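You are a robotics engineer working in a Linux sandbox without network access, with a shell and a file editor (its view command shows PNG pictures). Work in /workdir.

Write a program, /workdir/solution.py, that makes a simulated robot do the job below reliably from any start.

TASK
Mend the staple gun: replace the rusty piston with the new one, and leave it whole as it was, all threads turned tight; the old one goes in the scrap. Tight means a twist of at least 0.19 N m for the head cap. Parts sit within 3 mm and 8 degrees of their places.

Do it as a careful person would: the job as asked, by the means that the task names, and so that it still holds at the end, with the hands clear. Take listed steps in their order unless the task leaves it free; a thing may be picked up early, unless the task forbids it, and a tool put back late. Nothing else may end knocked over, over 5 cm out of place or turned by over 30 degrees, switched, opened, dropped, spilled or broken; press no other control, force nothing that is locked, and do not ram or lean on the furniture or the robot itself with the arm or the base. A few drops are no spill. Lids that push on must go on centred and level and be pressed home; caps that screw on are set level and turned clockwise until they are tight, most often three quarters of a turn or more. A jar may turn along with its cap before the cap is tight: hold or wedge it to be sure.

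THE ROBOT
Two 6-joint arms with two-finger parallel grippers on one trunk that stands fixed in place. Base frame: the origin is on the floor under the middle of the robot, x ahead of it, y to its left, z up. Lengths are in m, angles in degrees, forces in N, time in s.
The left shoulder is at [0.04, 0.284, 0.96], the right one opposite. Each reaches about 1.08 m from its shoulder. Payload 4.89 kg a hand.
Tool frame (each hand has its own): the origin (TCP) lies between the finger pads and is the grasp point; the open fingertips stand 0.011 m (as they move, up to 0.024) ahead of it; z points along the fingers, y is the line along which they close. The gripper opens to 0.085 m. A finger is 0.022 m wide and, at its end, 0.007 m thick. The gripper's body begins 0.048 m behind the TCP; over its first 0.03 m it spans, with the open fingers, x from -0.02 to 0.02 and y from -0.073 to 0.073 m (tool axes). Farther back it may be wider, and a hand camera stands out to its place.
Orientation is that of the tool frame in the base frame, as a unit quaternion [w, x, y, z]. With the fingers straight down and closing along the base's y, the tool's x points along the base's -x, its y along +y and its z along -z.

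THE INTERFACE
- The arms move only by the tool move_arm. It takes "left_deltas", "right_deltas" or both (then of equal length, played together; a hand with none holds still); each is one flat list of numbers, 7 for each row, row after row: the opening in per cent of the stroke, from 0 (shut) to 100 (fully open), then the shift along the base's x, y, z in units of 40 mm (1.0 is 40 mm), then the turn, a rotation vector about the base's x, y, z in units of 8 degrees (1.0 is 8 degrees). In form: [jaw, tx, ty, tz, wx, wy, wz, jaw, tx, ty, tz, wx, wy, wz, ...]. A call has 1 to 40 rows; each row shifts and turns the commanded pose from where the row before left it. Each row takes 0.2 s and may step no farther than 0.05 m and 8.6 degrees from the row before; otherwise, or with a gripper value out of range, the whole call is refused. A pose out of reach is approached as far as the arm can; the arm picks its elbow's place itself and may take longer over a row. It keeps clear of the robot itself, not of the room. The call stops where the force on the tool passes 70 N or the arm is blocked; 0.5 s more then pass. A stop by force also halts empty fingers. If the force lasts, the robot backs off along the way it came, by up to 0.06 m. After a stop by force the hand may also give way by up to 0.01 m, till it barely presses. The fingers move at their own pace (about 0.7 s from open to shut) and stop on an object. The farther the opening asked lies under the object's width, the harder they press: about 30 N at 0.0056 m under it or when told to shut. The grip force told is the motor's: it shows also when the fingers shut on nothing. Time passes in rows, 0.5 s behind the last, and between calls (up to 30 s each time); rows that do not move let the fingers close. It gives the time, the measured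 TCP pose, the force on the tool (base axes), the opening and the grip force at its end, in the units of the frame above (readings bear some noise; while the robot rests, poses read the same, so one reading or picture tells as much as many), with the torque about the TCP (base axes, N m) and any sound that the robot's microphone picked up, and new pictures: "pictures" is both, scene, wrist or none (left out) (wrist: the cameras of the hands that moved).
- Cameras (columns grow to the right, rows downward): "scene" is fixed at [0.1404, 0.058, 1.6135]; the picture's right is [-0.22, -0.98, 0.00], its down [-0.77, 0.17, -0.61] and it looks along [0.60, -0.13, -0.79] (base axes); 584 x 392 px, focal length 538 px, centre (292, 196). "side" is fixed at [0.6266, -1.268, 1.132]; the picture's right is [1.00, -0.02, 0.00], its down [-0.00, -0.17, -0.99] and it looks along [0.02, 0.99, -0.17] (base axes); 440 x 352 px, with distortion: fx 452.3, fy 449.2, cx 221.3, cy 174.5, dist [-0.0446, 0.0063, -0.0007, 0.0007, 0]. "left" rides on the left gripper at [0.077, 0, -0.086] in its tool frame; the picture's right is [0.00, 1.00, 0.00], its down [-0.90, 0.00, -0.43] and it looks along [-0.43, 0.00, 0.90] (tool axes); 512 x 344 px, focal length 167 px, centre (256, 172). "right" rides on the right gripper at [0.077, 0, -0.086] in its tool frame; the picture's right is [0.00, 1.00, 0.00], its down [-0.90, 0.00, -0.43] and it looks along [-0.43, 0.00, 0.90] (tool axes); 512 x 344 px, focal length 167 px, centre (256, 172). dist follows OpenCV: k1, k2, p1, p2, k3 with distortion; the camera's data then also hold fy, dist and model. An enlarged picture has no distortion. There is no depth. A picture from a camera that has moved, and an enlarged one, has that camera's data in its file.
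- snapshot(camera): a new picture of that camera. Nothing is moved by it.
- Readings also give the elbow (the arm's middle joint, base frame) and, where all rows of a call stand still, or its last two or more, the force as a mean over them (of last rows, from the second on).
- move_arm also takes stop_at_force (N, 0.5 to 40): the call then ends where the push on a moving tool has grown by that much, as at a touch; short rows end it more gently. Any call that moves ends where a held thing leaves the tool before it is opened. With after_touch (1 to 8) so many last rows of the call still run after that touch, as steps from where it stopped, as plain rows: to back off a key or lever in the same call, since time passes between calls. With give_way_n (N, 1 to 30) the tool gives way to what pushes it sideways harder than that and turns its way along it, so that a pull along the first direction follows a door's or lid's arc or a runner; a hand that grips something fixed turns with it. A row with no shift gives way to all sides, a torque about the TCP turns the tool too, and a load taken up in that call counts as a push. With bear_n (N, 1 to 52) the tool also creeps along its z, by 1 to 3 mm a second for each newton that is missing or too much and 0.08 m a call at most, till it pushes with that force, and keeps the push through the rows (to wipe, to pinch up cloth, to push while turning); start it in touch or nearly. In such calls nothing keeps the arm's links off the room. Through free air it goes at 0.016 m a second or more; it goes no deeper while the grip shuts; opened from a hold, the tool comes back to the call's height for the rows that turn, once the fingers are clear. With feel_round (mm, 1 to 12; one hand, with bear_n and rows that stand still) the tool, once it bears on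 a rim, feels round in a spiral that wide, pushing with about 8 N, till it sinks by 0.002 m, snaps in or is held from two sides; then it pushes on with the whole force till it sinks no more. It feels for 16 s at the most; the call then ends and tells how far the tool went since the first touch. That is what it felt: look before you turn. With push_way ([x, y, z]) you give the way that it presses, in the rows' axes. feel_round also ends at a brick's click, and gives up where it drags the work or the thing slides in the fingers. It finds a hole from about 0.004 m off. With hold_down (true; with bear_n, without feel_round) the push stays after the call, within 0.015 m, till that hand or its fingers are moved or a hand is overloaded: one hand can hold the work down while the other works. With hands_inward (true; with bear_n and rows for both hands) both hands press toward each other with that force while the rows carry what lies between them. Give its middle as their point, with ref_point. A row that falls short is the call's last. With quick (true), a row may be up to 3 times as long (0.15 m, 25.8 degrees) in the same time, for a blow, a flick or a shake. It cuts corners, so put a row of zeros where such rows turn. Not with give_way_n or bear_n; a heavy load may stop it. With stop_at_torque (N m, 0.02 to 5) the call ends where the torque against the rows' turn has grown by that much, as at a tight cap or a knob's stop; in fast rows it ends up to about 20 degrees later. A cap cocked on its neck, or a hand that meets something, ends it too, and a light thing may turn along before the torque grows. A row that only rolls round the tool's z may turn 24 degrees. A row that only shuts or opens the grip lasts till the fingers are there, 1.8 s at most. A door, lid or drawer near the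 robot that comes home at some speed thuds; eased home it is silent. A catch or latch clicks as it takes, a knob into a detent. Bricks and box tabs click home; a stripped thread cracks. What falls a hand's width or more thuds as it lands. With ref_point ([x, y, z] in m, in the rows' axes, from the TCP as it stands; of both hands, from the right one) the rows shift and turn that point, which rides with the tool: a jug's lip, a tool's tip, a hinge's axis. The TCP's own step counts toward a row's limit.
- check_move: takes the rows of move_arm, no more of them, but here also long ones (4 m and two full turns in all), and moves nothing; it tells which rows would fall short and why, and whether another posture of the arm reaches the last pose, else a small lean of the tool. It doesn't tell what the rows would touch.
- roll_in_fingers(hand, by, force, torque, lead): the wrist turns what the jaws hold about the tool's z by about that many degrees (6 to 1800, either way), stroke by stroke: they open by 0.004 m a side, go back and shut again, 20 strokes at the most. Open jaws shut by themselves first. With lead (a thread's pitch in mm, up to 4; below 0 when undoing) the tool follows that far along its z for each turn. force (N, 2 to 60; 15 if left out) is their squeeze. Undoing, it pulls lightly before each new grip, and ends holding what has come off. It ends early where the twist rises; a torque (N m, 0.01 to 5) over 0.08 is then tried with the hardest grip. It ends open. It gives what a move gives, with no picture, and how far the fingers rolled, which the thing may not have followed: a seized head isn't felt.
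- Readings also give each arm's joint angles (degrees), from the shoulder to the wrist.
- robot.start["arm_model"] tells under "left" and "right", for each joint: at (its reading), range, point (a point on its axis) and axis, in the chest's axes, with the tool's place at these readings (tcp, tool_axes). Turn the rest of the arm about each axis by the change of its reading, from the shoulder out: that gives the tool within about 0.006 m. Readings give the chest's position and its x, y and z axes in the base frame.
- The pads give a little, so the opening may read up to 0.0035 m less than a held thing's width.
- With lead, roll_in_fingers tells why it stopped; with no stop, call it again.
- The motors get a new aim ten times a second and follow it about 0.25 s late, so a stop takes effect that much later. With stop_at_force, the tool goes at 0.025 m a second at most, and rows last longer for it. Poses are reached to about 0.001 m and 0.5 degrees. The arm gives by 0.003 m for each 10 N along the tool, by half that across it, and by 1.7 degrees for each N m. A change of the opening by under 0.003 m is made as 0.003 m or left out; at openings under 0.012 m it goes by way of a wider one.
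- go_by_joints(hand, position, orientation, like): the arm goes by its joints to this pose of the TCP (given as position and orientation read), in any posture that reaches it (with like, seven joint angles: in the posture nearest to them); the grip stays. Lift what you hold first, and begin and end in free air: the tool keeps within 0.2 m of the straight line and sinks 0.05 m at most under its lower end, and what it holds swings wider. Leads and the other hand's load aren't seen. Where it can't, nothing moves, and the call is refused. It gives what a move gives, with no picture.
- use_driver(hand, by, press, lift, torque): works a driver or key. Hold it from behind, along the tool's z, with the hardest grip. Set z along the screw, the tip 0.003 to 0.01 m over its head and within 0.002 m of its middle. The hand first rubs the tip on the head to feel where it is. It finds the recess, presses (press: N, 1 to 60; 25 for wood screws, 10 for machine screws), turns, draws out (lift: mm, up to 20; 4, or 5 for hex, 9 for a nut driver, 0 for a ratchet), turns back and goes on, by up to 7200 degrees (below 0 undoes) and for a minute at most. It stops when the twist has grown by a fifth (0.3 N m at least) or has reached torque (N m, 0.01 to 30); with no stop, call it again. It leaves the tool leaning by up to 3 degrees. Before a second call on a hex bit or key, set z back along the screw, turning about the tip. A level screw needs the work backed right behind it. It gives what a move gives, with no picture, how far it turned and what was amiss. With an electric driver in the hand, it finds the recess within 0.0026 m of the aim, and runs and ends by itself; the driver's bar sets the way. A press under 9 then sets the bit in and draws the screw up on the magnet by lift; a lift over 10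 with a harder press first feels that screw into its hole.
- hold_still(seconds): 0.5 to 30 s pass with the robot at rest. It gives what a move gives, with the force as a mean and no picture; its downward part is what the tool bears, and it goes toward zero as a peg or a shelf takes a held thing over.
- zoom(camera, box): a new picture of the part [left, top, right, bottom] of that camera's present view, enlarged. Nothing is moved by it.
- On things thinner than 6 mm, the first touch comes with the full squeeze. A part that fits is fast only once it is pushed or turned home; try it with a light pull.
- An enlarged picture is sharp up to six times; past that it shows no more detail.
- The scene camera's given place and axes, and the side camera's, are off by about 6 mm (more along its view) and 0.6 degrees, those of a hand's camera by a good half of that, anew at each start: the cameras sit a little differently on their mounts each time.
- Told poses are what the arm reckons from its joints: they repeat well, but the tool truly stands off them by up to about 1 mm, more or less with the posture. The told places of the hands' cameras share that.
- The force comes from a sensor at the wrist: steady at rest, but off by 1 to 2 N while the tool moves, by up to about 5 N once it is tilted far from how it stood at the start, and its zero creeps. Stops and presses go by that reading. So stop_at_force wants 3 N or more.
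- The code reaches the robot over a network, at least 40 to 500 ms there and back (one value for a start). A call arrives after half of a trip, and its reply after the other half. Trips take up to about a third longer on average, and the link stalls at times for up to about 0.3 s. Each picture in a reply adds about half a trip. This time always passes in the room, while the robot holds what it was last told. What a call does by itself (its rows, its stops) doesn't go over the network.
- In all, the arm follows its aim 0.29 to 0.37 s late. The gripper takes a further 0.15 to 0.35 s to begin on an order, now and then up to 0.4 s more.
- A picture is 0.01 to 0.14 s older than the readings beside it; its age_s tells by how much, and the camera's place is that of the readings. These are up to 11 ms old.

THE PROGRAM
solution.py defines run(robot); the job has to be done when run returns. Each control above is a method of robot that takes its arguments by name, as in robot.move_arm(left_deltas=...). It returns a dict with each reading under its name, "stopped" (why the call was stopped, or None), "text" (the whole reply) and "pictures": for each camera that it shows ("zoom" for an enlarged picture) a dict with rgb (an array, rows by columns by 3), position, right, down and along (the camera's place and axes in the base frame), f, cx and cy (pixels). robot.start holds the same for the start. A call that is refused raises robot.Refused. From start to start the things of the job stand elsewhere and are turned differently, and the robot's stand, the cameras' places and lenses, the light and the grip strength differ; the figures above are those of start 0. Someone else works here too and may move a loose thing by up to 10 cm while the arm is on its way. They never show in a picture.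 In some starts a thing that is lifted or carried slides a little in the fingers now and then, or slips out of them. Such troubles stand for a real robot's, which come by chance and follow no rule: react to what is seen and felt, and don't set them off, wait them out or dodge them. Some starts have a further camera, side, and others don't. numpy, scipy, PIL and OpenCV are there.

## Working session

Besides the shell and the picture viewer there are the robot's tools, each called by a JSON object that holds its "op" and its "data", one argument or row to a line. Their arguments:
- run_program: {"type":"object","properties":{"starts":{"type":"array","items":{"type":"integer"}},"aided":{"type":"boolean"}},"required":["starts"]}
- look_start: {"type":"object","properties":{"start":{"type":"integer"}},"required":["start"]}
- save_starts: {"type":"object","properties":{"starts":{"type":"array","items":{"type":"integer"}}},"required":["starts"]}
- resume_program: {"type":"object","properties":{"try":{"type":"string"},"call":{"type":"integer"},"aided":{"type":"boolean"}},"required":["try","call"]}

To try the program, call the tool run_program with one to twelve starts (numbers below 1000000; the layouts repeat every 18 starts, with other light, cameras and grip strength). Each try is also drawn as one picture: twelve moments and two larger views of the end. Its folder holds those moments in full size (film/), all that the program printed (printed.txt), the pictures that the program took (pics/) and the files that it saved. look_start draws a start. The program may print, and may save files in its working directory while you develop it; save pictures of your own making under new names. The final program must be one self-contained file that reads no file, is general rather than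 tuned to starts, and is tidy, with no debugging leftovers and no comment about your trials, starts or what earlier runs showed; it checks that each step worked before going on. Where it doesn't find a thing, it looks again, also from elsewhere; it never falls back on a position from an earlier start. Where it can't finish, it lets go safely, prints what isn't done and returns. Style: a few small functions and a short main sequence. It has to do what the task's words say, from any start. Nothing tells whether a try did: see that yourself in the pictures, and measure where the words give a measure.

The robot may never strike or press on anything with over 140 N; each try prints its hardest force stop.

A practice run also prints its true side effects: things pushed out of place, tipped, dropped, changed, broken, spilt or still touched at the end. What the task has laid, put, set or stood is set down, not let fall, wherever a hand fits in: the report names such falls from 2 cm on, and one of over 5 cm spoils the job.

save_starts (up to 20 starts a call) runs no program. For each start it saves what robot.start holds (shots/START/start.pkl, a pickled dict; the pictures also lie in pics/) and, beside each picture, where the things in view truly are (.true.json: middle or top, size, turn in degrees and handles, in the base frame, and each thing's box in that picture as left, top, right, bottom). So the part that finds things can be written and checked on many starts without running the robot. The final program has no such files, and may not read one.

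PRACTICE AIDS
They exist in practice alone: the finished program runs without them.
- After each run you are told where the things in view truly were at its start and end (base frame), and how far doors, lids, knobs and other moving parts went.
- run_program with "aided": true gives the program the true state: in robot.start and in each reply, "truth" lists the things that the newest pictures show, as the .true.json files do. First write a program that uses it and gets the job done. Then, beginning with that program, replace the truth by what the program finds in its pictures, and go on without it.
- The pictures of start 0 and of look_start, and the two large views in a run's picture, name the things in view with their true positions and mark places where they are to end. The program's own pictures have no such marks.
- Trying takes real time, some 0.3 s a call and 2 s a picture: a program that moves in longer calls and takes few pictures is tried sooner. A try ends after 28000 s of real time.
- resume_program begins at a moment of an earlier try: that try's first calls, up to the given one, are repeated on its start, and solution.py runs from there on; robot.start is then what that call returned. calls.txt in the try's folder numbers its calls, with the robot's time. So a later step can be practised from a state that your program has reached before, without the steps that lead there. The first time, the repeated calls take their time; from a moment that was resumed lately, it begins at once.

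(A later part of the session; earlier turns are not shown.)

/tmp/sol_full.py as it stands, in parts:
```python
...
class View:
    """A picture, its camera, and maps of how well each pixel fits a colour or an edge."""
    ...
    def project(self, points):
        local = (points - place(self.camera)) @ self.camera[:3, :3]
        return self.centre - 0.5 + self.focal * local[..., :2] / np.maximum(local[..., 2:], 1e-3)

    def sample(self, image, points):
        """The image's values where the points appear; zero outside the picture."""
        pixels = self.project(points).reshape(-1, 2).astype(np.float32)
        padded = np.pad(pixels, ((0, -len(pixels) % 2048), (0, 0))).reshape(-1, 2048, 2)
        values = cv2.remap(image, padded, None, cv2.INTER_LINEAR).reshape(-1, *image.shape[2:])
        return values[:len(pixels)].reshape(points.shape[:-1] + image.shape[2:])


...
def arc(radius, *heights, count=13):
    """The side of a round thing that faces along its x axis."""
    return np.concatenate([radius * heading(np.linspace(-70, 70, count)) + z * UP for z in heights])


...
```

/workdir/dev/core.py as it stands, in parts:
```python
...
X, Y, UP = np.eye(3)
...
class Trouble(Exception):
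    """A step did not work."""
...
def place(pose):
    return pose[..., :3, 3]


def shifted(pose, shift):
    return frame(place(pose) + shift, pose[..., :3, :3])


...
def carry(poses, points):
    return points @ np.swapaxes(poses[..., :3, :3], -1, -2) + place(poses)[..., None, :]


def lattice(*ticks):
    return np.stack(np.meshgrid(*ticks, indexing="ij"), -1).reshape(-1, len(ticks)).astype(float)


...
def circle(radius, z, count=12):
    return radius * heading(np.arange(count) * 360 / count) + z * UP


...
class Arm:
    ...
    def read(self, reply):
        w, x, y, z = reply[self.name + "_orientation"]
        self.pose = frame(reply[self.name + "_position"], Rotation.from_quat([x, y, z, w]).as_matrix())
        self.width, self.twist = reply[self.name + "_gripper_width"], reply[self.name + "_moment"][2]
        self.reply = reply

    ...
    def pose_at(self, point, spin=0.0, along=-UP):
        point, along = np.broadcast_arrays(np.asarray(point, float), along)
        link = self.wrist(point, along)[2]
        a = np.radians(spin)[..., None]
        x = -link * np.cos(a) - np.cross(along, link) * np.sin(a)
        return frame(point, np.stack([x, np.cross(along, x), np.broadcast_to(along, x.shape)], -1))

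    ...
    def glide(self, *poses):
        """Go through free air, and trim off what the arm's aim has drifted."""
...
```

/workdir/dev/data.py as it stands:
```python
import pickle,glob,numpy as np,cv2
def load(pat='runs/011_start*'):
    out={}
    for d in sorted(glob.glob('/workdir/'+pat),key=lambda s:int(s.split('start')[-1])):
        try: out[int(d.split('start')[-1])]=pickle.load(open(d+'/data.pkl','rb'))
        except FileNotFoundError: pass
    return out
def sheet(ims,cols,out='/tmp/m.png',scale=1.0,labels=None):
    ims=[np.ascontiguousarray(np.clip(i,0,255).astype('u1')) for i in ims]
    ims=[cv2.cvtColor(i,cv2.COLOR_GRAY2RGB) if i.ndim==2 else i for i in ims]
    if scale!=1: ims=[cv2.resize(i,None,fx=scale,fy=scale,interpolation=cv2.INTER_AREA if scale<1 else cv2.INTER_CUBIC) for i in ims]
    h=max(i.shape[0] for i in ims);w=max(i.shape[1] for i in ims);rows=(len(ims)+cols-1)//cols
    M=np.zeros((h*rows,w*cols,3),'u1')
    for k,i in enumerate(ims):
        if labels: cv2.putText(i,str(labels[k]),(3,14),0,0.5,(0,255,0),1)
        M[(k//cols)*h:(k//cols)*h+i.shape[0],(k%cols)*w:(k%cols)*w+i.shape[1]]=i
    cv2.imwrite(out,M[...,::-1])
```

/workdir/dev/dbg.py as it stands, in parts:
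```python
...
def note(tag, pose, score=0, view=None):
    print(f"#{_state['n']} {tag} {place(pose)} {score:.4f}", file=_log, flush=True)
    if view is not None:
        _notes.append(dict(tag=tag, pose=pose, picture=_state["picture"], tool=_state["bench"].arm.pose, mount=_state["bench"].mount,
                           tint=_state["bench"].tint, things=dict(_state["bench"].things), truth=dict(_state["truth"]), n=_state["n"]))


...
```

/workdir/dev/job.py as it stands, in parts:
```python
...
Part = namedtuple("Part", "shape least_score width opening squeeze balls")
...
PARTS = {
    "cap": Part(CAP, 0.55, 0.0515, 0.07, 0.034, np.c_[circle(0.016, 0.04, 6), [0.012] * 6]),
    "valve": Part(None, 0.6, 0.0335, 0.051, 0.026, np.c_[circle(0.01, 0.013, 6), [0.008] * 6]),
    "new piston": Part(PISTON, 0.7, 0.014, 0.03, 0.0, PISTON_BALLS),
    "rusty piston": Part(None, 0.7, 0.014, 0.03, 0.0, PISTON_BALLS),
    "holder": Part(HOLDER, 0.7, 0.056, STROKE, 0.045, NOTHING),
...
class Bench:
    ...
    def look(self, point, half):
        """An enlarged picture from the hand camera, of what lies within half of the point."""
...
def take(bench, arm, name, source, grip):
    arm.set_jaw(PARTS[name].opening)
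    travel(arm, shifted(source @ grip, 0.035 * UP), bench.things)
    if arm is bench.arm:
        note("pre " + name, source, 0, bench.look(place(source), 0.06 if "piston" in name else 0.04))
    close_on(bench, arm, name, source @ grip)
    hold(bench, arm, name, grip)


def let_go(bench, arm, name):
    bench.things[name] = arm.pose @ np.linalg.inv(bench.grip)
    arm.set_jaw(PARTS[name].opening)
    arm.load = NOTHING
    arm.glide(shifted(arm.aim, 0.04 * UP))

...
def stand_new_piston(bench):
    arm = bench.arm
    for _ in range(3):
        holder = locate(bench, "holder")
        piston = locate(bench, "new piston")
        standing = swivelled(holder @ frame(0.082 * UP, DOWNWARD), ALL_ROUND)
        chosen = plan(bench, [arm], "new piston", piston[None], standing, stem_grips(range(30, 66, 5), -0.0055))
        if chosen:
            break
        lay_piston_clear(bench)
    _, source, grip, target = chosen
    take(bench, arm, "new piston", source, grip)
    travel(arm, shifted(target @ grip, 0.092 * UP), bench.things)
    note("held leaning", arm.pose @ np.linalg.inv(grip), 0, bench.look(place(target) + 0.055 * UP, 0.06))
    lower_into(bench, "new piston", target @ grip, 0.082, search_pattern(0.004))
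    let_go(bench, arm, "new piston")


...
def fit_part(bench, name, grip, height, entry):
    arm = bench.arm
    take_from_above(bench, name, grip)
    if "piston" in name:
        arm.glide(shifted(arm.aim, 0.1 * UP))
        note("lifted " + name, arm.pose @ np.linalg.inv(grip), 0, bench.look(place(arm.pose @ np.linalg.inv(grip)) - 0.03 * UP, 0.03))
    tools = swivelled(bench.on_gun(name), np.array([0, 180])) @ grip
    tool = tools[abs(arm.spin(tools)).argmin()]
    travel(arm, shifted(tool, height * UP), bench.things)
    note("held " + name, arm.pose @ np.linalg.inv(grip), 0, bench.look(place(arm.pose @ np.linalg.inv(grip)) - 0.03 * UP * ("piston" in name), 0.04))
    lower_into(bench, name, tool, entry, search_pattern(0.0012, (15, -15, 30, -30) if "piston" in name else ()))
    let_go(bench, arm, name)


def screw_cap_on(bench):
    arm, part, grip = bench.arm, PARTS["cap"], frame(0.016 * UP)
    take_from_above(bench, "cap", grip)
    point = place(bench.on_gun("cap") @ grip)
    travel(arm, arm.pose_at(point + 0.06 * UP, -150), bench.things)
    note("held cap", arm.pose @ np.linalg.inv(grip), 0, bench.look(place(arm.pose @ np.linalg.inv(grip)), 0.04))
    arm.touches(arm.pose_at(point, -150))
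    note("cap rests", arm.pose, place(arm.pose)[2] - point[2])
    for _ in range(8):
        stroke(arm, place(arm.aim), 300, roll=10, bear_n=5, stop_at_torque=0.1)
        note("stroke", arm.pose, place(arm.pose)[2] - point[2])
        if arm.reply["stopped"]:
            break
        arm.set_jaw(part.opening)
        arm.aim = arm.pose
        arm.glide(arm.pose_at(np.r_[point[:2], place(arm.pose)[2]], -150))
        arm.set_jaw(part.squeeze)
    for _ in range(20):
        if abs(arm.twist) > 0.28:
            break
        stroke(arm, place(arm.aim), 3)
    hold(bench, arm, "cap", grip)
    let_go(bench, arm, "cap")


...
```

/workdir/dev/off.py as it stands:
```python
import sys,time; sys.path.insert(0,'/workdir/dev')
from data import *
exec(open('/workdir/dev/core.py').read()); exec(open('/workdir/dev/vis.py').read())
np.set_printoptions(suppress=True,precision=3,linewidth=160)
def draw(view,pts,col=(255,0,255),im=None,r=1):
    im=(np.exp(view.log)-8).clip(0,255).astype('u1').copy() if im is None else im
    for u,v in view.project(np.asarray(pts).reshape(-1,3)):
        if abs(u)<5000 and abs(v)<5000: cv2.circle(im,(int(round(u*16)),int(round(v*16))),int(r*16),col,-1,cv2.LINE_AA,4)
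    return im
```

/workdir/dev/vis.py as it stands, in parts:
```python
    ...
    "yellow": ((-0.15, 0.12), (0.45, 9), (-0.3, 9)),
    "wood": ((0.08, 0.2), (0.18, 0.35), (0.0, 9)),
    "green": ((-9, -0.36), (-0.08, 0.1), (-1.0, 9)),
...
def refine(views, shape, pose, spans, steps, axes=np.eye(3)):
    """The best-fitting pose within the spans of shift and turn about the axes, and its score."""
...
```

```bash
cd /workdir; grep -v "^  [0-9]" runs/018_start1/log.txt | grep "^#" | cut -c1-110; tail -42 runs/018_start1/log.txt | cut -c1-170; echo; tail -8 runs/018_start5/log.txt | cut -c1-150; cat > /tmp/v8.py <<'E'
exec(open('/workdir/dev/off.py').read())
N=[n for r in sys.argv[1:] for n in pickle.load(open(f'/workdir/runs/{r}/notes.pkl','rb'))]
sheet([n['picture']['rgb'] for n in N],4,scale=0.7,labels=[n['tag'] for n in N])
E
python3 /tmp/v8.py 018_start1 018_start5
```

```text
#26 leaflet [ 0.7656 -0.3998  0.7403] 0.7556
#26 tray [ 0.5335 -0.7415  0.7403] 0.8616
#26 holder [ 0.6247 -0.2068  0.7403] 0.9047
#26 new piston [ 0.4161 -0.2816  0.7542] 0.7152
#28 holder [ 0.6259 -0.2061  0.7403] 1.0983
#28 hole [ 0.6255 -0.2074  0.7403] 0.9770
#30 new piston [ 0.4154 -0.2822  0.7542] 0.9158
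#33 pre new piston [ 0.4154 -0.2822  0.7542] 0.0000
#37 held leaning [ 0.6257 -0.2073  0.9143] 0.0000
#40 insert new piston [ 0.6241 -0.194   0.8504] 0.0013
#65 down cap [ 0.4874 -0.1996  0.7901] -0.0002
#70 pre valve [ 0.5077 -0.3598  0.9103] 0.0000
#74 down valve [ 0.5283 -0.0792  0.7606] 0.0003
#79 pre rusty piston [ 0.5077 -0.3598  0.8843] 0.0000
#83 down rusty piston [ 0.5414 -0.7577  0.7574] -0.0008
#87 pre new piston [ 0.6251 -0.2073  0.8236] 0.0000
#91 lifted new piston [ 0.6259 -0.2082  0.9222] 0.0000
#93 held new piston [ 0.5071 -0.3603  0.9844] 0.0000
#95 insert new piston [ 0.508  -0.3602  0.9163] 0.0005
#100 pre valve [ 0.5283 -0.0792  0.7606] 0.0000
#104 held valve [ 0.5078 -0.359   0.94  ] 0.0000
#106 insert valve [ 0.5086 -0.3594  0.9283] 0.0125
#109 insert valve [ 0.5092 -0.3593  0.9286] 0.0128
#112 insert valve [ 0.5089 -0.3589  0.9287] 0.0129
#115 insert valve [ 0.5078 -0.3595  0.9282] 0.0124
#118 insert valve [ 0.5068 -0.36    0.9155] -0.0003
#123 pre cap [ 0.4874 -0.1996  0.7901] 0.0000
#127 held cap [ 0.5071 -0.3599  0.9931] 0.0000
#128 cap rests [ 0.5079 -0.3599  0.9245] 0.0082
#129 stroke [ 0.5092 -0.3595  0.9214] 0.0051
#133 stroke [ 0.5077 -0.3599  0.9183] 0.0020
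#137 stroke [ 0.5076 -0.3601  0.9162] -0.0001
#141 stroke [ 0.5079 -0.3601  0.9132] -0.0031
#145 stroke [ 0.5079 -0.3596  0.9122] -0.0041
  124 t293 r n9 j82 stop_at_force=6 [ 0.4862 -0.2003  0.7747] F [ 0.9 -0.1  0.7] Mz 0.01 w 0.0703 g 0.1
  125 t295 r n2 j40 [ 0.4861 -0.2004  0.7748] F [0.4 0.1 0.8] Mz 0.03 w 0.0521 g 25.1
     truth head cap [0.506, -0.359, 0.967] -179.0 0 [-1.4 -0.  10.1]
  126 t301 r n22 j40 [ 0.5071 -0.3599  0.9771] F [0.6 0.4 0.1] Mz 0.01 w 0.0521 g 25.0
     truth head cap [0.506, -0.359, 0.966] -179.0 0 
#127 held cap [ 0.5071 -0.3599  0.9931] 0.0000
     truth head cap [0.506, -0.359, 0.915] -179.0 1 [-2.1  0.5  9.5]
  128 t310 r n40 j40 stop_at_force=4.0 [ 0.5079 -0.3599  0.9245] F [0.4 0.1 1.2] Mz 0.0 w 0.0521 g 24.5 stopped in row 37 (right hand): touch
#128 cap rests [ 0.5079 -0.3599  0.9245] 0.0082
     truth head cap [0.508, -0.36, 0.911] -119.0 0 [-1.3  0.1 10.4]
  129 t317 r n31 j40 bear_n=5 stop_at_torque=0.1 [ 0.5092 -0.3595  0.9214] F [4.4 0.5 3. ] Mz 0.03 w 0.0521 g 24.4
#129 stroke [ 0.5092 -0.3595  0.9214] 0.0051
  130 t320 r n2 j82 [ 0.5092 -0.3595  0.9214] F [ 0.8 -0.5  0.7] Mz -0.01 w 0.0703 g 0.1
  131 t328 r n38 j82 [ 0.5075 -0.3599  0.9197] F [0.7 0.3 0.8] Mz 0.0 w 0.0703 g 0.1
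  132 t330 r n2 j40 [ 0.5076 -0.3597  0.9197] F [0.8 0.4 0.8] Mz -0.01 w 0.0509 g 24.8
     truth head cap [0.508, -0.36, 0.91] -58.0 0 [0.3 0.2 8.3]
  133 t341 r n31 j40 bear_n=5 stop_at_torque=0.1 [ 0.5077 -0.3599  0.9183] F [0.5 0.6 3.7] Mz 0.04 w 0.0509 g 25.0
#133 stroke [ 0.5077 -0.3599  0.9183] 0.0020
  134 t343 r n2 j82 [ 0.5078 -0.3599  0.9174] F [0.9 0.1 1.1] Mz 0.0 w 0.0703 g 0.0
  135 t352 r n38 j82 [ 0.5075 -0.3595  0.9174] F [ 1.1 -0.1  0.7] Mz -0.02 w 0.0703 g 0.1
  136 t354 r n2 j40 [ 0.5076 -0.3595  0.9175] F [0.9 0.5 1.2] Mz 0.0 w 0.0516 g 24.7
     truth head cap [0.508, -0.36, 0.909] 2.0 0 [0.4 0.  7.2]
  137 t364 r n31 j40 bear_n=5 stop_at_torque=0.1 [ 0.5076 -0.3601  0.9162] F [0.4 0.5 4.1] Mz 0.04 w 0.0516 g 24.9
#137 stroke [ 0.5076 -0.3601  0.9162] -0.0001
  138 t366 r n2 j82 [ 0.5074 -0.3602  0.9145] F [0.8 0.3 0.9] Mz 0.01 w 0.0701 g 0.1
  139 t375 r n38 j82 [ 0.5073 -0.3601  0.9143] F [0.4 0.3 0.7] Mz 0.0 w 0.0701 g 0.0
  140 t377 r n2 j40 [ 0.5077 -0.3598  0.9146] F [2.4 2.  1.8] Mz 0.0 w 0.0521 g 24.4
     truth head cap [0.508, -0.36, 0.907] 62.0 0 [ 0.1 -0.1  6.2]
  141 t386 r n31 j40 bear_n=5 stop_at_torque=0.1 [ 0.5079 -0.3601  0.9132] F [0.6 0.3 4.1] Mz 0.05 w 0.0521 g 25.2
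#141 stroke [ 0.5079 -0.3601  0.9132] -0.0031
  142 t388 r n2 j82 [ 0.5077 -0.3601  0.9123] F [0.6 0.2 1.3] Mz 0.01 w 0.0703 g 0.2
  143 t397 r n38 j82 [ 0.5076 -0.3599  0.9122] F [0.8 0.2 0.7] Mz 0.0 w 0.0703 g 0.1
  144 t399 r n2 j40 [ 0.5077 -0.3598  0.9124] F [1.4 0.8 1.1] Mz -0.02 w 0.0509 g 24.4
  145 t402 r n31 j40 bear_n=5 stop_at_torque=0.1 [ 0.5079 -0.3596  0.9122] F [0.8 0.4 1.6] Mz -0.14 w 0.0509 g 24.4 stopped in row 7 (right hand): the torque grew by the 
#145 stroke [ 0.5079 -0.3596  0.9122] -0.0041
  146 t403 r n1 j40 [ 0.5079 -0.3596  0.9122] F [ 0.7 -0.2  0.9] Mz 0.19 w 0.0509 g 24.4
  147 t404 r n1 j40 [ 0.5079 -0.3596  0.9122] F [ 0.8 -0.3  1.2] Mz 0.21 w 0.0509 g 24.2
  148 t406 r n1 j40 [ 0.5079 -0.3596  0.9122] F [ 0.7 -0.1  1.3] Mz 0.26 w 0.0509 g 24.7
  149 t407 r n1 j40 [ 0.508  -0.3596  0.9121] F [ 1.1 -0.3  1.3] Mz 0.3 w 0.0509 g 24.7
  150 t409 r n2 j82 [ 0.508  -0.3596  0.9121] F [ 1.  -0.2  1.1] Mz 0.0 w 0.0703 g 0.0
  151 t410 r n2 j82 [ 0.508  -0.3594  0.9522] F [ 0.9 -0.5  0.6] Mz -0.01 w 0.0703 g 0.0
  152 t415 r n19 j82 [ 0.38   -0.5605  1.2003] F [1.1 0.4 0.9] Mz -0.01 w 0.0703 g 0.0

  25 t33 l n1 j0 [ 0.649  -0.0014  0.9754] F [ 0.   0.7 -1.1] Mz -0.02 w 0.0 g 31.1
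  26 t35 l n2 j100 [ 0.6488 -0.0016  0.9755] F [-0.1  0.8 -0.8] Mz -0.01 w 0.0848 g 0.0
#26 leaflet [0.8083 0.0337 0.7399] 0.7775
#26 tray [ 0.8641 -0.2576  0.7399] 0.5935
#26 holder [0.4848 0.127  0.7399] 0.9162
#26 new piston [0.473  0.0747 0.7538] 0.3410
  27 t41 l n9 j100 [0.4179 0.0887 0.9795] F [ 0.6  0.8 -0.9] Mz -0.01 w 0.0848 g 0.1
#28 holder [0.4808 0.1286 0.7399] 0.6098
```

View /tmp/m.png

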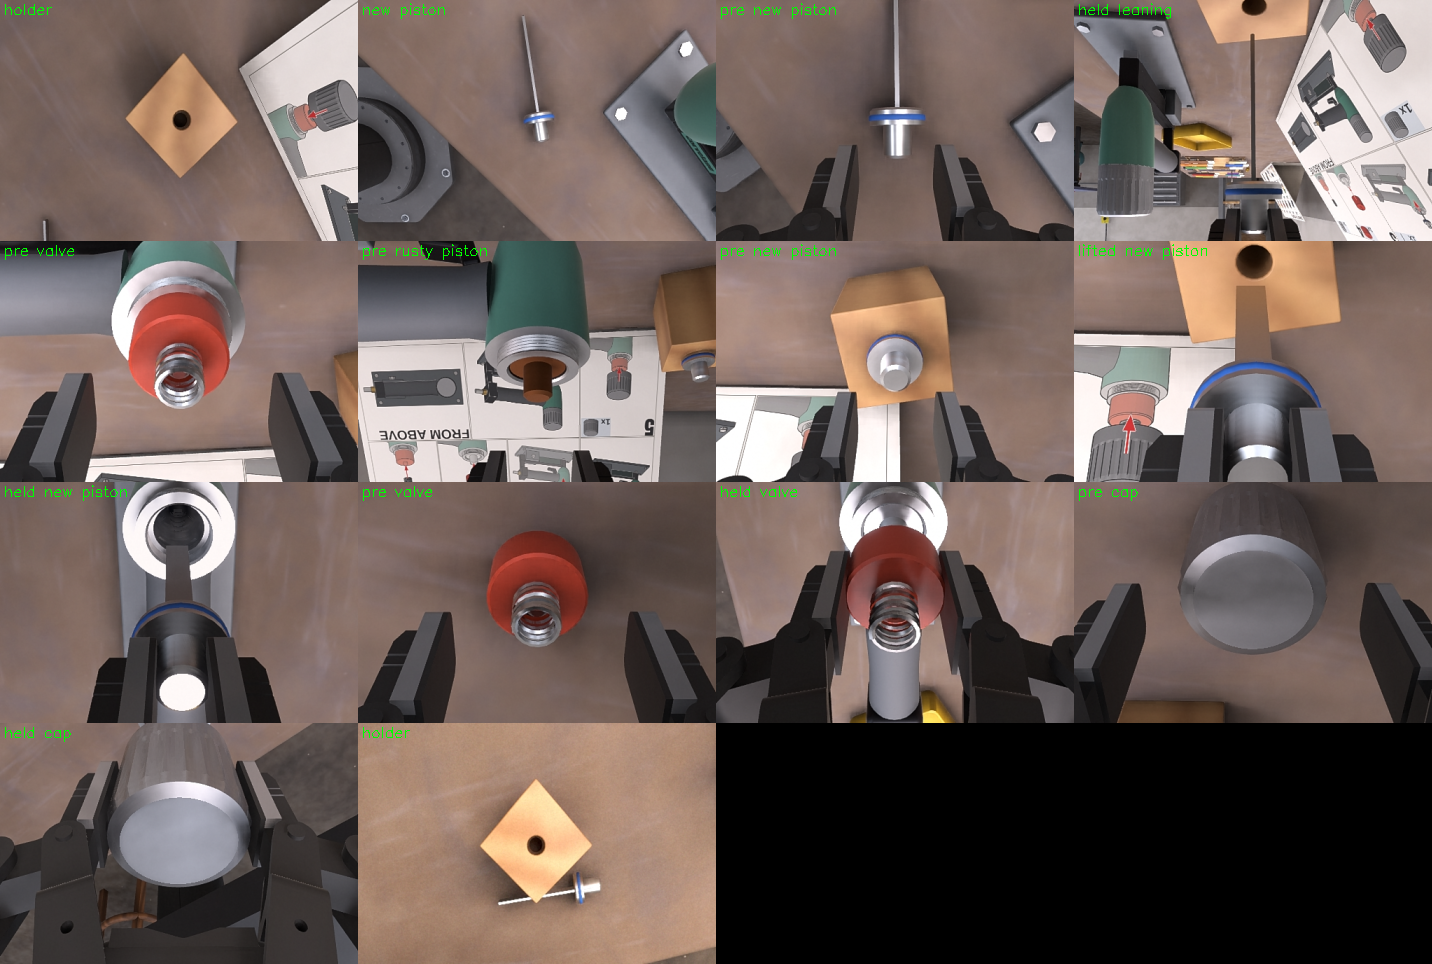

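```bash
cd /workdir; cat >> dev/off.py <<'E'
def notes(*runs,tag=None):
    out=[]
    for r in runs:
        for d in sorted(glob.glob(f'/workdir/runs/{r}'),key=lambda s:(s.split('_start')[0],int(s.split('start')[-1]))):
            try: N=pickle.load(open(d+'/notes.pkl','rb'))
            except Exception: continue
            for n in N:
                if tag is None or n['tag'] in tag: n['run']=d.split('/')[-1].replace('_start',':');n['view']=View(n['picture'],n['mount'],n['tint']);out.append(n)
    return out
def crop(view,im,pt,h=100,k=2):
    u,v=view.project(np.asarray(pt)[None])[0]
    return cv2.warpAffine(im,np.array([[k,0,k*(h-u)],[0,k,k*(h-v)]],float),(2*h*k,2*h*k),flags=cv2.INTER_CUBIC)
E
cat > /tmp/v9.py <<'E'
exec(open('/workdir/dev/off.py').read())
for n in notes('013*','018*',tag=['holder']):
    v=n['view'];c=v.sample(v.colour,carry(n['pose'],circle(0.016,0.078,16)));print(n['run'],c.min(0),c.max(0),n['tint'])
ims=[]
for n in notes('013*','018*',tag=['pre new piston','held new piston','lifted new piston','pre valve','held valve']):
    v=n['view'];p=n['pose']
    if p[2,2]>-0.9: continue
    if 'piston' in n['tag']: pts=np.r_[arc(0.0135,-0.004,0.004),arc(0.0138,0),circle(0.0065,-0.02,12),lattice(0,[-0.004,0.004],[0.05,0.078])]
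    else: pts=np.r_[circle(0.017,0,16),arc(0.017,0.02),circle(0.008,-0.016,12)]
    ims.append(crop(v,draw(v,carry(p,pts),(0,255,0),r=0.7),place(p),125 if 'held' in n['tag'] or 'lift' in n['tag'] else 62,1 if 0 else 2) if 0 else cv2.resize(crop(v,draw(v,carry(p,pts),(0,255,0),r=0.7),place(p),120 if n['tag']!='pre new piston' else 60,2),(400,400)))
sheet(ims,3)
E
python3 /tmp/v9.py; grep -A1 -B1 "truth head valve" runs/018_start1/log.txt | grep "head valve" | cut -c1-100 | head -12
```

```text
013:0 [0.072 0.146 0.29 ] [0.112 0.219 0.49 ] [0.16  0.102]
018:1 [0.086 0.183 0.259] [0.128 0.242 0.475] [0.175 0.068]
018:5 [-0.074  0.123  0.274] [0.085 0.181 0.441] [0.214 0.153]
     truth head valve [0.508, -0.36, 0.903] -90.0 0 
     truth head valve [0.508, -0.359, 0.904] -90.0 0 [ 0.2 -0.2 12.1]
     truth head valve [0.528, -0.079, 0.769] -59.0 0 [ 0.4  0.1 12.3]
     truth head valve [0.528, -0.079, 0.754] -60.0 0 [ 0.2  0.3 12.1]
     truth head valve [0.528, -0.079, 0.753] -60.0 0 [ 0.2  0.3 13.1]
     truth head valve [0.528, -0.079, 0.754] -60.0 1 [ 1.4  0.1 11.5]
     truth head valve [0.508, -0.358, 0.933] -165.0 0 [ 1.   0.2 12.5]
     truth head valve [0.508, -0.357, 0.933] -165.0 0 
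     truth head valve [0.508, -0.357, 0.923] -165.0 0 [ 2.1  0.3 12.1]
     truth head valve [0.508, -0.358, 0.916] -165.0 0 [ 1.4 -0.6 12.3]
     truth head valve [0.508, -0.358, 0.921] -165.0 0 [ 1.5 -0.1 12.6]
     truth head valve [0.509, -0.357, 0.921] -165.0 0 [ 1.6  0.2 12.3]
```

View /tmp/m.png

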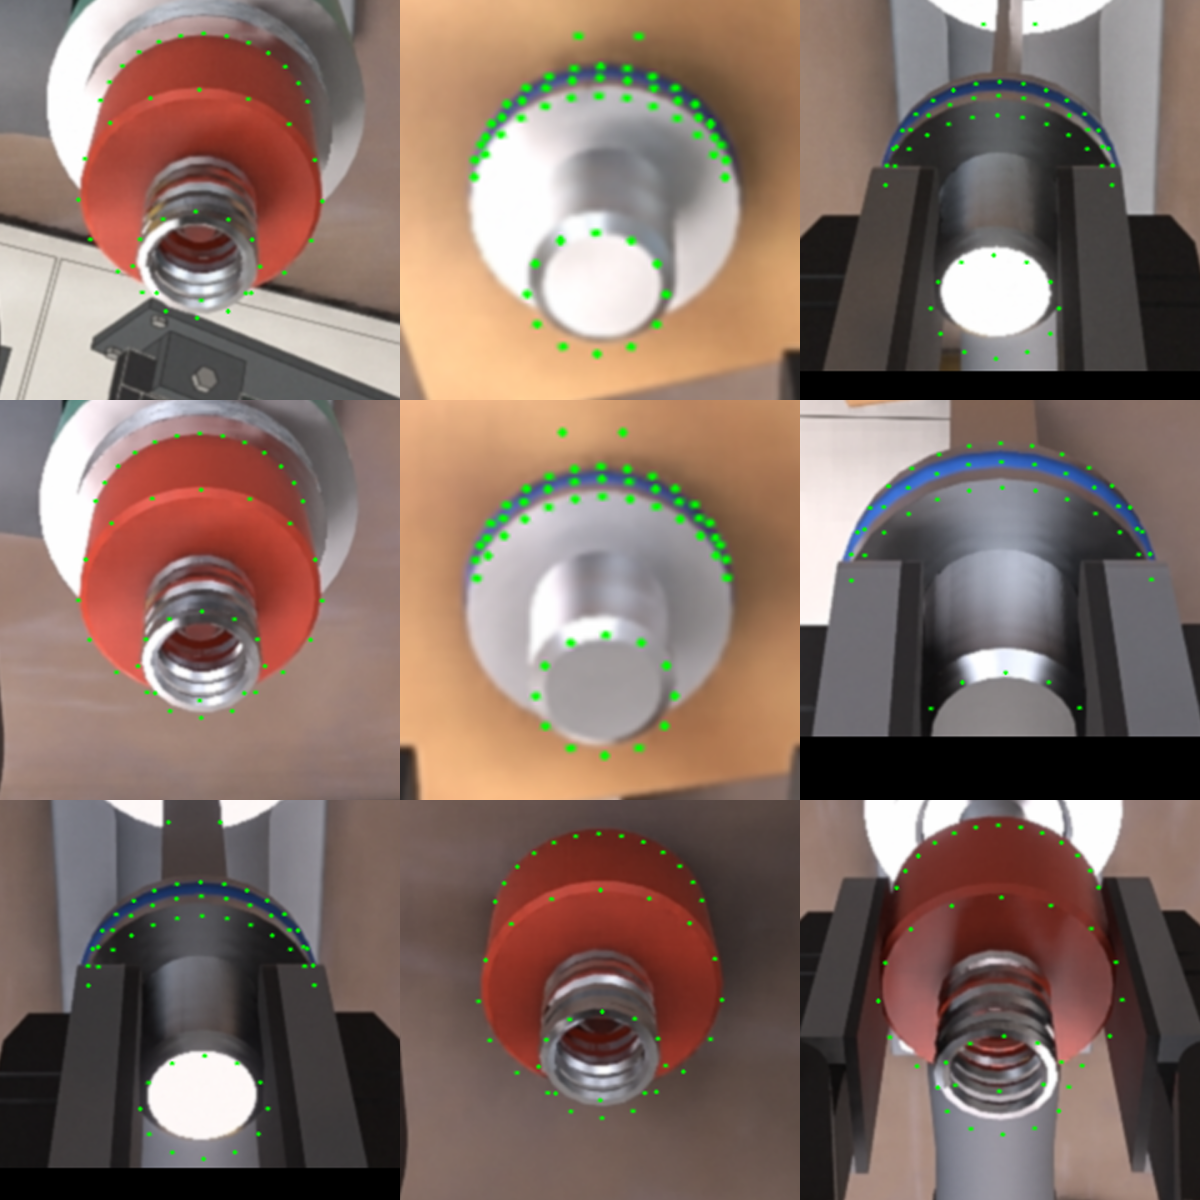

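```bash
cd /workdir; python3 - <<'E'
s=open('dev/vis.py').read()
s=s.replace('"wood": ((0.08, 0.2), (0.18, 0.35), (0.0, 9))','"wood": ((-0.02, 0.2), (0.15, 0.35), (0.1, 9))')
s+='''UPRIGHT = [("blue", 0.5, arc(0.0137, 0.0)),
           ("edge", 0.3, circle(0.0056, -0.02, 24)),
           ("edge", 0.2, arc(0.013, -0.004))]
VALVE = [("red", 0.3, arc(0.016, 0.003, 0.01, 0.018)),
         ("red", -0.3, arc(0.0185, 0.02)),
         ("edge", 0.4, arc(0.0168, 0.02, count=25)),
         ("edge", 0.3, circle(0.0166, 0.0, 36))]
'''
open('dev/vis.py','w').write(s)
s=open('dev/job.py').read()
s=s.replace('"valve": Part(None,','"valve": Part(VALVE,')
s=s.replace('''    if arm is bench.arm:
        note("pre " + name, source, 0, bench.look(place(source), 0.06 if "piston" in name else 0.04))
''','''    if arm is bench.arm:
        lying = source[2, 2] > -0.9
        view = bench.look(place(source), 0.06 if lying else 0.04)
        shape = UPRIGHT if name == "new piston" and not lying else PARTS[name].shape
        if shape:
            source, score = refine([view], shape, source, [0.008, 0.008, 0, 0, 0, 6 * lying], [0.001] * 5 + [1.5])
            note("pre " + name, source, score, view)
            if score < 0.45:
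                raise Trouble(f"the {name} has moved")
            arm.glide(shifted(source @ grip, 0.03 * UP))
''')
s=s.replace('''        arm.aim = arm.pose
        arm.glide(arm.pose_at(np.r_[point[:2], place(arm.pose)[2]], -150))''','''        arm.aim = shifted(arm.aim, (place(arm.pose) - place(arm.aim))[2] * UP)
        arm.glide(arm.pose_at(np.r_[point[:2], place(arm.pose)[2]], -150))''')
s=s.replace("roll=10,","roll=15,")
s=s.replace("bench.look(place(target) + 0.055 * UP, 0.06)","bench.look(place(target) + 0.035 * UP, 0.065)")
s=s.replace("- 0.03 * UP, 0.03))","- 0.02 * UP, 0.035))")
open('dev/job.py','w').write(s)
E
./mk
```

```text
(no output)
```

{"op": "run_program", "data": {
  "starts": [2,3,4,5,6,7,8,9,10,13,15,17],
  "aided": true
}}

```text
start 2: the program ran to its end; ended at 190 s after 78 calls; force stops 0; side effects: none; picture: runs/019_start2/film.png
truly, at the start (base frame, m): new piston middle [0.67, 0.285, 0.75], turned 113.0 degrees; head cap middle [0.72, 0.14, 0.907], turned -45.0 degrees; scrap top [0.989, -0.082, 0.744], turned -45.0 degrees; piston holder middle [0.532, 0.201, 0.779], turned -83.0 degrees
truly, at the end (base frame, m): new piston middle [0.532, 0.202, 0.793], turned 7.0 degrees; head valve middle [0.599, 0.1, 0.753], turned -15.0 degrees; valve spring middle [0.599, 0.1, 0.768], turned -15.0 degrees; head cap middle [0.64, 0.28, 0.765], turned 86.0 degrees; rusty piston middle [0.72, 0.14, 0.855], turned -45.0 degrees; scrap top [0.989, -0.082, 0.744], turned -45.0 degrees; piston holder middle [0.532, 0.201, 0.779], turned -83.0 degrees; scrap tray middle [0.989, -0.082, 0.755], turned -45.0 degrees
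Not done: neither arm can lay the rusty piston in the scrap
calls 78 cpu 7

start 3: the program ran to its end; ended at 339 s after 162 calls; force stops 0; side effects: none; picture: runs/019_start3/film.png
truly, at the start (base frame, m): new piston middle [0.742, 0.083, 0.75], turned -171.0 degrees; head cap middle [0.649, -0.001, 0.907], turned -45.0 degrees; scrap top [0.887, -0.27, 0.744], turned -12.0 degrees; piston holder middle [0.641, 0.2, 0.779], turned -37.0 degrees; leaflet middle [0.86, 0.248, 0.873], turned -58.0 degrees
truly, at the end (base frame, m): new piston middle [0.649, -0.001, 0.855], turned -55.0 degrees; head cap middle [0.649, -0.001, 0.907], turned -154.0 degrees; rusty piston middle [0.898, -0.264, 0.754], turned 78.0 degrees; scrap top [0.887, -0.27, 0.744], turned -12.0 degrees
calls 162 cpu 8

start 4: the program ran to its end; ended at 144 s after 98 calls; force stops 0; side effects: wgun piston is still touched; picture: runs/019_start4/film.png
truly, at the start (base frame, m): new piston middle [0.672, -0.125, 0.753], turned -99.0 degrees; head cap middle [0.649, -0.001, 0.907], turned -45.0 degrees; scrap top [0.815, -0.23, 0.744], turned -57.0 degrees; piston holder middle [0.602, 0.187, 0.779], turned -77.0 degrees
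truly, at the end (base frame, m): new piston middle [0.609, 0.185, 0.847], turned 43.0 degrees; head cap middle [0.649, -0.001, 0.907], turned -45.0 degrees; scrap top [0.815, -0.23, 0.744], turned -57.0 degrees; piston holder middle [0.603, 0.188, 0.779], turned -78.0 degrees; leaflet middle [0.944, 0.032, 0.873], turned -65.0 degrees
Not done: the new piston does not go in
calls 98 cpu 5

start 5: the program ran to its end; ended at 334 s after 145 calls; force stops 0; side effects: none; picture: runs/019_start5/film.png
truly, at the start (base frame, m): new piston middle [0.454, 0.097, 0.75], turned 42.0 degrees; head cap middle [0.649, -0.001, 0.907], turned -45.0 degrees; scrap top [0.867, -0.255, 0.744], turned -43.0 degrees; piston holder middle [0.484, 0.128, 0.779], turned -15.0 degrees
truly, at the end (base frame, m): new piston middle [0.649, -0.001, 0.855], turned -35.0 degrees; head cap middle [0.649, -0.001, 0.907], turned -114.0 degrees; rusty piston middle [0.857, -0.246, 0.754], turned -147.0 degrees; scrap top [0.867, -0.255, 0.744], turned -43.0 degrees
calls 145 cpu 7

start 6: the program ran to its end; ended at 171 s after 79 calls; force stops 0; side effects: none; picture: runs/019_start6/film.png
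truly, at the start (base frame, m): new piston middle [0.666, 0.235, 0.75], turned 122.0 degrees; head cap middle [0.649, 0.14, 0.907], turned -45.0 degrees; scrap top [0.86, -0.124, 0.744], turned -21.0 degrees; scrap tray middle [0.86, -0.124, 0.755], turned -21.0 degrees
truly, at the end (base frame, m): new piston middle [0.473, 0.163, 0.793], turned 127.0 degrees; head valve middle [0.649, 0.14, 0.903], turned -45.0 degrees; valve spring middle [0.604, 0.092, 0.748], turned -160.0 degrees; head cap middle [0.575, -0.002, 0.766], turned 149.0 degrees; scrap top [0.86, -0.124, 0.744], turned -21.0 degrees; piston holder middle [0.473, 0.163, 0.779], turned -46.0 degrees; leaflet middle [0.891, 0.343, 0.873], turned -29.0 degrees; scrap tray middle [0.86, -0.124, 0.755], turned -21.0 degrees
Not done: the left arm was stopped: stopped in row 5 (left hand): the held thing left the tool; the commanded pose is now the measured one
calls 79 cpu 7

start 7: the program ran to its end; ended at 349 s after 159 calls; force stops 0; side effects: none; picture: runs/019_start7/film.png
truly, at the start (base frame, m): new piston middle [0.508, 0.193, 0.75], turned -20.0 degrees; head cap middle [0.408, 0.19, 0.907], turned -90.0 degrees; scrap top [0.419, -0.198, 0.744], turned -65.0 degrees; scrap tray middle [0.419, -0.198, 0.755], turned -65.0 degrees; leaflet middle [0.734, 0.148, 0.873], turned -99.0 degrees
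truly, at the end (base frame, m): new piston middle [0.409, 0.19, 0.855], turned -90.0 degrees; head cap middle [0.408, 0.19, 0.907], turned 166.0 degrees; rusty piston middle [0.419, -0.178, 0.754], turned -155.0 degrees; scrap top [0.419, -0.198, 0.744], turned -65.0 degrees; brown swatch middle [0.373, -0.58, 0.756], turned -90.0 degrees
calls 159 cpu 9

start 8: the program ran to its end; ended at 363 s after 161 calls; force stops 0; side effects: none; picture: runs/019_start8/film.png
truly, at the start (base frame, m): new piston middle [0.719, -0.133, 0.75], turned 165.0 degrees; head cap middle [0.72, -0.001, 0.907], turned -45.0 degrees; scrap top [0.89, -0.257, 0.744], turned -68.0 degrees; piston holder middle [0.53, 0.075, 0.779], turned -73.0 degrees
truly, at the end (base frame, m): new piston middle [0.719, -0.002, 0.855], turned 144.0 degrees; head cap middle [0.72, -0.001, 0.907], turned -131.0 degrees; rusty piston middle [0.884, -0.248, 0.754], turned -172.0 degrees; scrap top [0.89, -0.257, 0.744], turned -68.0 degrees
calls 161 cpu 8

start 9: the program ran to its end; ended at 335 s after 148 calls; force stops 0; side effects: none; picture: runs/019_start9/film.png
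truly, at the start (base frame, m): new piston middle [0.384, -0.182, 0.75], turned 146.0 degrees; head cap middle [0.458, -0.41, 0.907], turned -90.0 degrees; scrap top [0.48, -0.796, 0.744], turned -62.0 degrees; piston holder middle [0.481, -0.308, 0.779], turned -98.0 degrees; leaflet middle [0.639, -0.42, 0.873], turned -88.0 degrees
truly, at the end (base frame, m): new piston middle [0.458, -0.411, 0.855], turned -90.0 degrees; head cap middle [0.458, -0.41, 0.907], turned 149.0 degrees; rusty piston middle [0.473, -0.778, 0.754], turned -142.0 degrees; scrap top [0.48, -0.796, 0.744], turned -62.0 degrees
calls 148 cpu 7

start 10: the program ran to its end; ended at 316 s after 145 calls; force stops 0; side effects: none; picture: runs/019_start10/film.png
truly, at the start (base frame, m): new piston middle [0.473, -0.208, 0.75], turned -102.0 degrees; head cap middle [0.508, -0.36, 0.907], turned -90.0 degrees; scrap top [0.458, -0.695, 0.744], turned -66.0 degrees
truly, at the end (base frame, m): new piston middle [0.508, -0.36, 0.855], turned -91.0 degrees; head cap middle [0.508, -0.36, 0.907], turned 173.0 degrees; rusty piston middle [0.452, -0.681, 0.754], turned -160.0 degrees; scrap top [0.458, -0.695, 0.744], turned -66.0 degrees
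calls 145 cpu 7

start 13: the program ran to its end; ended at 158 s after 95 calls; force stops 0; side effects: wgun piston is still touched; picture: runs/019_start13/film.png
truly, at the start (base frame, m): new piston middle [0.687, 0.124, 0.753], turned 90.0 degrees; head cap middle [0.649, 0.069, 0.907], turned -45.0 degrees; scrap top [0.839, -0.17, 0.744], turned -49.0 degrees; piston holder middle [0.566, 0.25, 0.779], turned -39.0 degrees; scrap tray middle [0.839, -0.17, 0.755], turned -49.0 degrees
truly, at the end (base frame, m): new piston middle [0.571, 0.251, 0.872], turned -5.0 degrees; head cap middle [0.649, 0.069, 0.907], turned -45.0 degrees; scrap top [0.839, -0.17, 0.744], turned -49.0 degrees; piston holder middle [0.566, 0.25, 0.779], turned -39.0 degrees; leaflet middle [0.909, 0.255, 0.873], turned -44.0 degrees
Not done: the new piston does not go in
calls 95 cpu 6

start 15: the program ran to its end; ended at 363 s after 186 calls; force stops 0; side effects: none; picture: runs/019_start15/film.png
truly, at the start (base frame, m): new piston middle [0.5, 0.078, 0.75], turned 69.0 degrees; head cap middle [0.649, -0.001, 0.907], turned -45.0 degrees; scrap top [0.91, -0.157, 0.744], turned -54.0 degrees; piston holder middle [0.504, 0.12, 0.779], turned -7.0 degrees
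truly, at the end (base frame, m): new piston middle [0.649, -0.001, 0.855], turned 144.0 degrees; head cap middle [0.649, -0.001, 0.907], turned 147.0 degrees; rusty piston middle [0.917, -0.164, 0.754], turned 19.0 degrees; scrap top [0.91, -0.157, 0.744], turned -54.0 degrees
calls 186 cpu 9

start 17: the program ran to its end; ended at 380 s after 160 calls; force stops 0; side effects: none; picture: runs/019_start17/film.png
truly, at the start (base frame, m): new piston middle [0.332, -0.291, 0.75], turned -62.0 degrees; head cap middle [0.408, -0.41, 0.907], turned -90.0 degrees; scrap top [0.397, -0.71, 0.744], turned -94.0 degrees; leaflet middle [0.723, -0.596, 0.873], turned -72.0 degrees; scrap tray middle [0.397, -0.71, 0.755], turned -94.0 degrees
truly, at the end (base frame, m): new piston middle [0.409, -0.41, 0.855], turned 87.0 degrees; head cap middle [0.408, -0.41, 0.907], turned -174.0 degrees; rusty piston middle [0.401, -0.694, 0.754], turned -174.0 degrees; scrap top [0.397, -0.71, 0.744], turned -94.0 degrees
calls 160 cpu 8
```

```bash
cd /workdir; tail -24 runs/019_start6/log.txt | cut -c1-180; echo; grep -A22 "^#.*pre new" runs/019_start4/log.txt | head -26 | cut -c1-150; echo;  grep -A16 "^#.*pre new" runs/019_start13/log.txt | head -18 | cut -c1-150; for s in 3 5 7 8 9 10 15 17; do echo -n "$s: "; grep "^#.*insert" runs/019_start$s/log.txt | awk '{printf "%s%s=%.0f ", substr($3,1,1), "", $NF*1000}'; echo; done
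```

```text
     truth head cap [0.649, 0.14, 0.908] -105.0 0 [-0.1  0.1 10. ]
  62 t126 l n16 j40 [0.6491 0.1401 0.918 ] F [0.5 1.2 0. ] Mz -0.04 w 0.0522 g 31.9
  63 t128 l n11 j40 stop_at_force=5 [0.6491 0.1401 0.918 ] F [-0.2  0.6 -1.4] Mz 0.02 w 0.0522 g 31.8 stopped in row 6 (left hand): touch
  64 t130 l n2 j82 [0.6491 0.1401 0.918 ] F [0.  0.9 0.1] Mz 0.01 w 0.07 g 0.0
  65 t134 l n16 j82 [0.649  0.1403 0.9182] F [ 0.3  0.5 -0.2] Mz -0.01 w 0.07 g 0.0
  66 t136 l n2 j40 [0.6491 0.1402 0.9184] F [ 0.7 -0.2  0.1] Mz 0.0 w 0.0514 g 31.7
     truth head cap [0.649, 0.14, 0.91] -165.0 0 [-0.1  0.   9.8]
  67 t140 l n16 j40 [0.6491 0.14   0.9198] F [ 0.9  0.7 -0.1] Mz -0.05 w 0.0514 g 31.5
  68 t142 l n11 j40 stop_at_force=5 [0.6491 0.14   0.9198] F [ 0.4  0.3 -1.4] Mz 0.02 w 0.0514 g 31.5 stopped in row 6 (left hand): touch
  69 t143 l n2 j82 [0.6491 0.1399 0.9198] F [ 0.7  0.3 -0.3] Mz -0.01 w 0.07 g 0.1
  70 t147 l n15 j82 [0.6486 0.14   0.9183] F [ 0.3  0.7 -0.4] Mz 0.0 w 0.07 g 0.2
  71 t149 l n2 j40 [0.6487 0.1399 0.9184] F [ 0.4 -0.1  0. ] Mz 0.0 w 0.0508 g 31.7
     truth head cap [0.649, 0.14, 0.911] 135.0 0 [0.6 0.1 8.7]
  72 t153 l n16 j40 [0.6486 0.1405 0.9197] F [-0.3  0.3  0.2] Mz -0.07 w 0.0508 g 31.4
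  73 t155 l n11 j40 stop_at_force=5 [0.6486 0.1405 0.9197] F [-0.4  1.  -1. ] Mz -0.02 w 0.0508 g 32.0 stopped in row 5 (left hand): touch
  74 t156 l n2 j82 [0.6486 0.1405 0.9197] F [ 0.2  0.5 -0.2] Mz -0.03 w 0.07 g 0.0
  75 t160 l n15 j82 [0.6485 0.1404 0.9198] F [ 0.3  1.  -0.5] Mz -0.01 w 0.07 g 0.1
  76 t162 l n2 j40 [0.6486 0.1401 0.9201] F [ 0.8 -1.1  0.1] Mz 0.0 w 0.0522 g 31.7
     truth head cap [0.649, 0.14, 0.912] 75.0 0 [ 0.2 -0.1  8.8]
  77 t166 l n16 j40 [0.6488 0.1401 0.9208] F [ 0.2  0.9 -0.3] Mz -0.03 w 0.0522 g 31.8
     truth head cap [0.649, 0.14, 0.917] 75.0 0 [-0.2 -0.1  9.8]
  78 t169 l n11 j40 stop_at_force=5 [0.6491 0.1399 0.9268] F [ 0.6  0.9 -1.4] Mz -0.01 w 0.0522 g 32.2
     truth head cap [0.575, -0.002, 0.766] 149.0 90 
  79 t171 l n12 j40 [0.6419 0.1554 1.0215] F [-0.4  0.7  0.2] Mz 0.0 w 0.0339 g 0.0 heard: thud, thud stopped in row 5 (left hand): the held thing left the tool; the commanded pose

#35 pre new piston [ 0.6422 -0.1197  0.7543] 0.8804
  36 t57 r n1 j35 [ 0.6137 -0.1153  0.7977] F [1.4 0.5 1.1] Mz -0.09 w 0.03 g 0.1
  37 t59 r n8 j35 stop_at_force=6 [ 0.6137 -0.1156  0.7685] F [1.5 0.  1.4] Mz -0.05 w 0.03 g 0.0
  38 t61 r n2 j0 [ 0.6136 -0.1156  0.7685] F [ 1.2 -0.1  1.3] Mz -0.05 w 0.014 g 30.3
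     truth new piston [0.599, 0.168, 0.988] 53.0 9 [32.3 -0.  51.8]
  39 t70 r n40 j0 [0.5973 0.1786 1.0481] F [ 0.5 -0.6 -0.3] Mz 0.0 w 0.014 g 30.9
     truth new piston [0.602, 0.19, 0.885] 42.0 6 [32.   0.2 51.7]
  40 t72 r n5 j0 [0.5962 0.1966 0.9452] F [ 0.9 -0.5  0. ] Mz -0.05 w 0.014 g 30.8
#41 held leaning [0.6028 0.1891 0.9146] 0.0000
     truth new piston [0.602, 0.189, 0.875] 42.0 6 [31.9  0.2 51.4]
  42 t73 r n1 j0 [0.5963 0.195  0.9349] F [ 1.  -0.3  0.1] Mz -0.06 w 0.014 g 30.5
     truth new piston [0.602, 0.189, 0.867] 42.0 6 [31.7 -0.2 51.7]
  43 t75 r n40 j0 stop_at_force=4.0 [0.5963 0.1956 0.927 ] F [ 0.5 -0.6  1.6] Mz 0.01 w 0.014 g 30.8 stopped in row 7 (right hand): touch
#43 insert new piston [0.5963 0.1956 0.927 ] 0.0740
     truth new piston [0.603, 0.189, 0.872] 42.0 6 [31.4 -0.1 52. ]
  44 t76 r n1 j0 [0.597  0.1958 0.9321] F [ 0.6 -0.2 -0.4] Mz -0.06 w 0.014 g 30.1
     truth new piston [0.606, 0.189, 0.872] 42.0 6 [32.3 -0.5 51.1]
  45 t77 r n1 j0 [0.6012 0.1951 0.9319] F [ 0.  -0.4  0. ] Mz 0.01 w 0.014 g 30.7
     truth new piston [0.606, 0.189, 0.867] 42.0 6 [32.5 -0.7 51. ]
  46 t78 r n40 j0 stop_at_force=4.0 [0.6014 0.1951 0.927 ] F [ 0.8 -0.8  1.1] Mz 0.0 w 0.014 g 30.5 stopped in row 5 (right hand): touch
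#46 insert new piston [0.6014 0.1951 0.927 ] 0.0740
     truth new piston [0.606, 0.189, 0.872] 42.0 6 [32.4 -0.4 50.9]
  47 t79 r n1 j0 [0.6013 0.1949 0.9319] F [ 0.8 -1.  -1.2] Mz -0.01 w 0.014 g 30.8

#33 pre new piston [0.7178 0.1245 0.7546] 0.8290
  34 t63 l n1 j35 [0.7454 0.125  0.8007] F [-0.3  0.1 -0.7] Mz 0.03 w 0.03 g 0.1
  35 t66 l n8 j35 stop_at_force=6 [0.7452 0.1252 0.7702] F [-0.4 -0.3 -0.1] Mz 0.0 w 0.03 g 0.0
  36 t68 l n2 j0 [0.7452 0.1252 0.7704] F [-0.2 -0.1  0.2] Mz 0.01 w 0.0137 g 23.7
     truth new piston [0.563, 0.254, 0.884] -6.0 7 [40.6 -1.  45.3]
  37 t74 l n26 j0 [0.5635 0.2626 0.9442] F [ 1.3 -1.7 -0.1] Mz -0.05 w 0.0137 g 24.0
     truth new piston [0.564, 0.254, 0.884] -6.0 7 
#38 held leaning [0.5646 0.2508 0.9152] 0.0000
     truth new piston [0.564, 0.254, 0.873] -6.0 7 [40.8 -0.7 45.4]
  39 t76 l n1 j0 [0.5637 0.2626 0.9334] F [ 1.1 -1.5 -0.3] Mz -0.02 w 0.0137 g 23.3
     truth new piston [0.564, 0.253, 0.867] -6.0 7 [40.3 -1.  45.6]
  40 t78 l n40 j0 stop_at_force=4.0 [0.5639 0.2622 0.9272] F [ 1.4 -1.6  1. ] Mz -0.03 w 0.0137 g 23.8 stopped in row 5 (left hand): touch
#40 insert new piston [0.5639 0.2622 0.9272] 0.0755
     truth new piston [0.564, 0.253, 0.872] -6.0 7 [40.9 -0.9 45.4]
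  41 t79 l n1 j0 [0.5638 0.2616 0.9325] F [ 1.2 -1.3 -0.3] Mz -0.06 w 0.0137 g 23.8
     truth new piston [0.568, 0.252, 0.872] -6.0 7 [40.3 -1.  45.8]
  42 t80 l n1 j0 [0.5678 0.2612 0.9323] F [ 1.3 -1.5 -0.1] Mz -0.07 w 0.0137 g 24.0
3: n=1 n=9 n=9 n=1 v=2 
5: n=2 n=2 v=1 
7: n=76 n=76 n=2 n=2 v=0 
8: n=76 n=2 n=1 v=-1 
9: n=0 n=2 v=13 v=13 v=1 
10: n=-1 n=-0 v=0 
15: n=1 n=43 n=44 n=10 n=15 n=20 n=10 n=16 n=1 v=-1 
17: n=0 n=40 n=43 n=0 v=-0 
```

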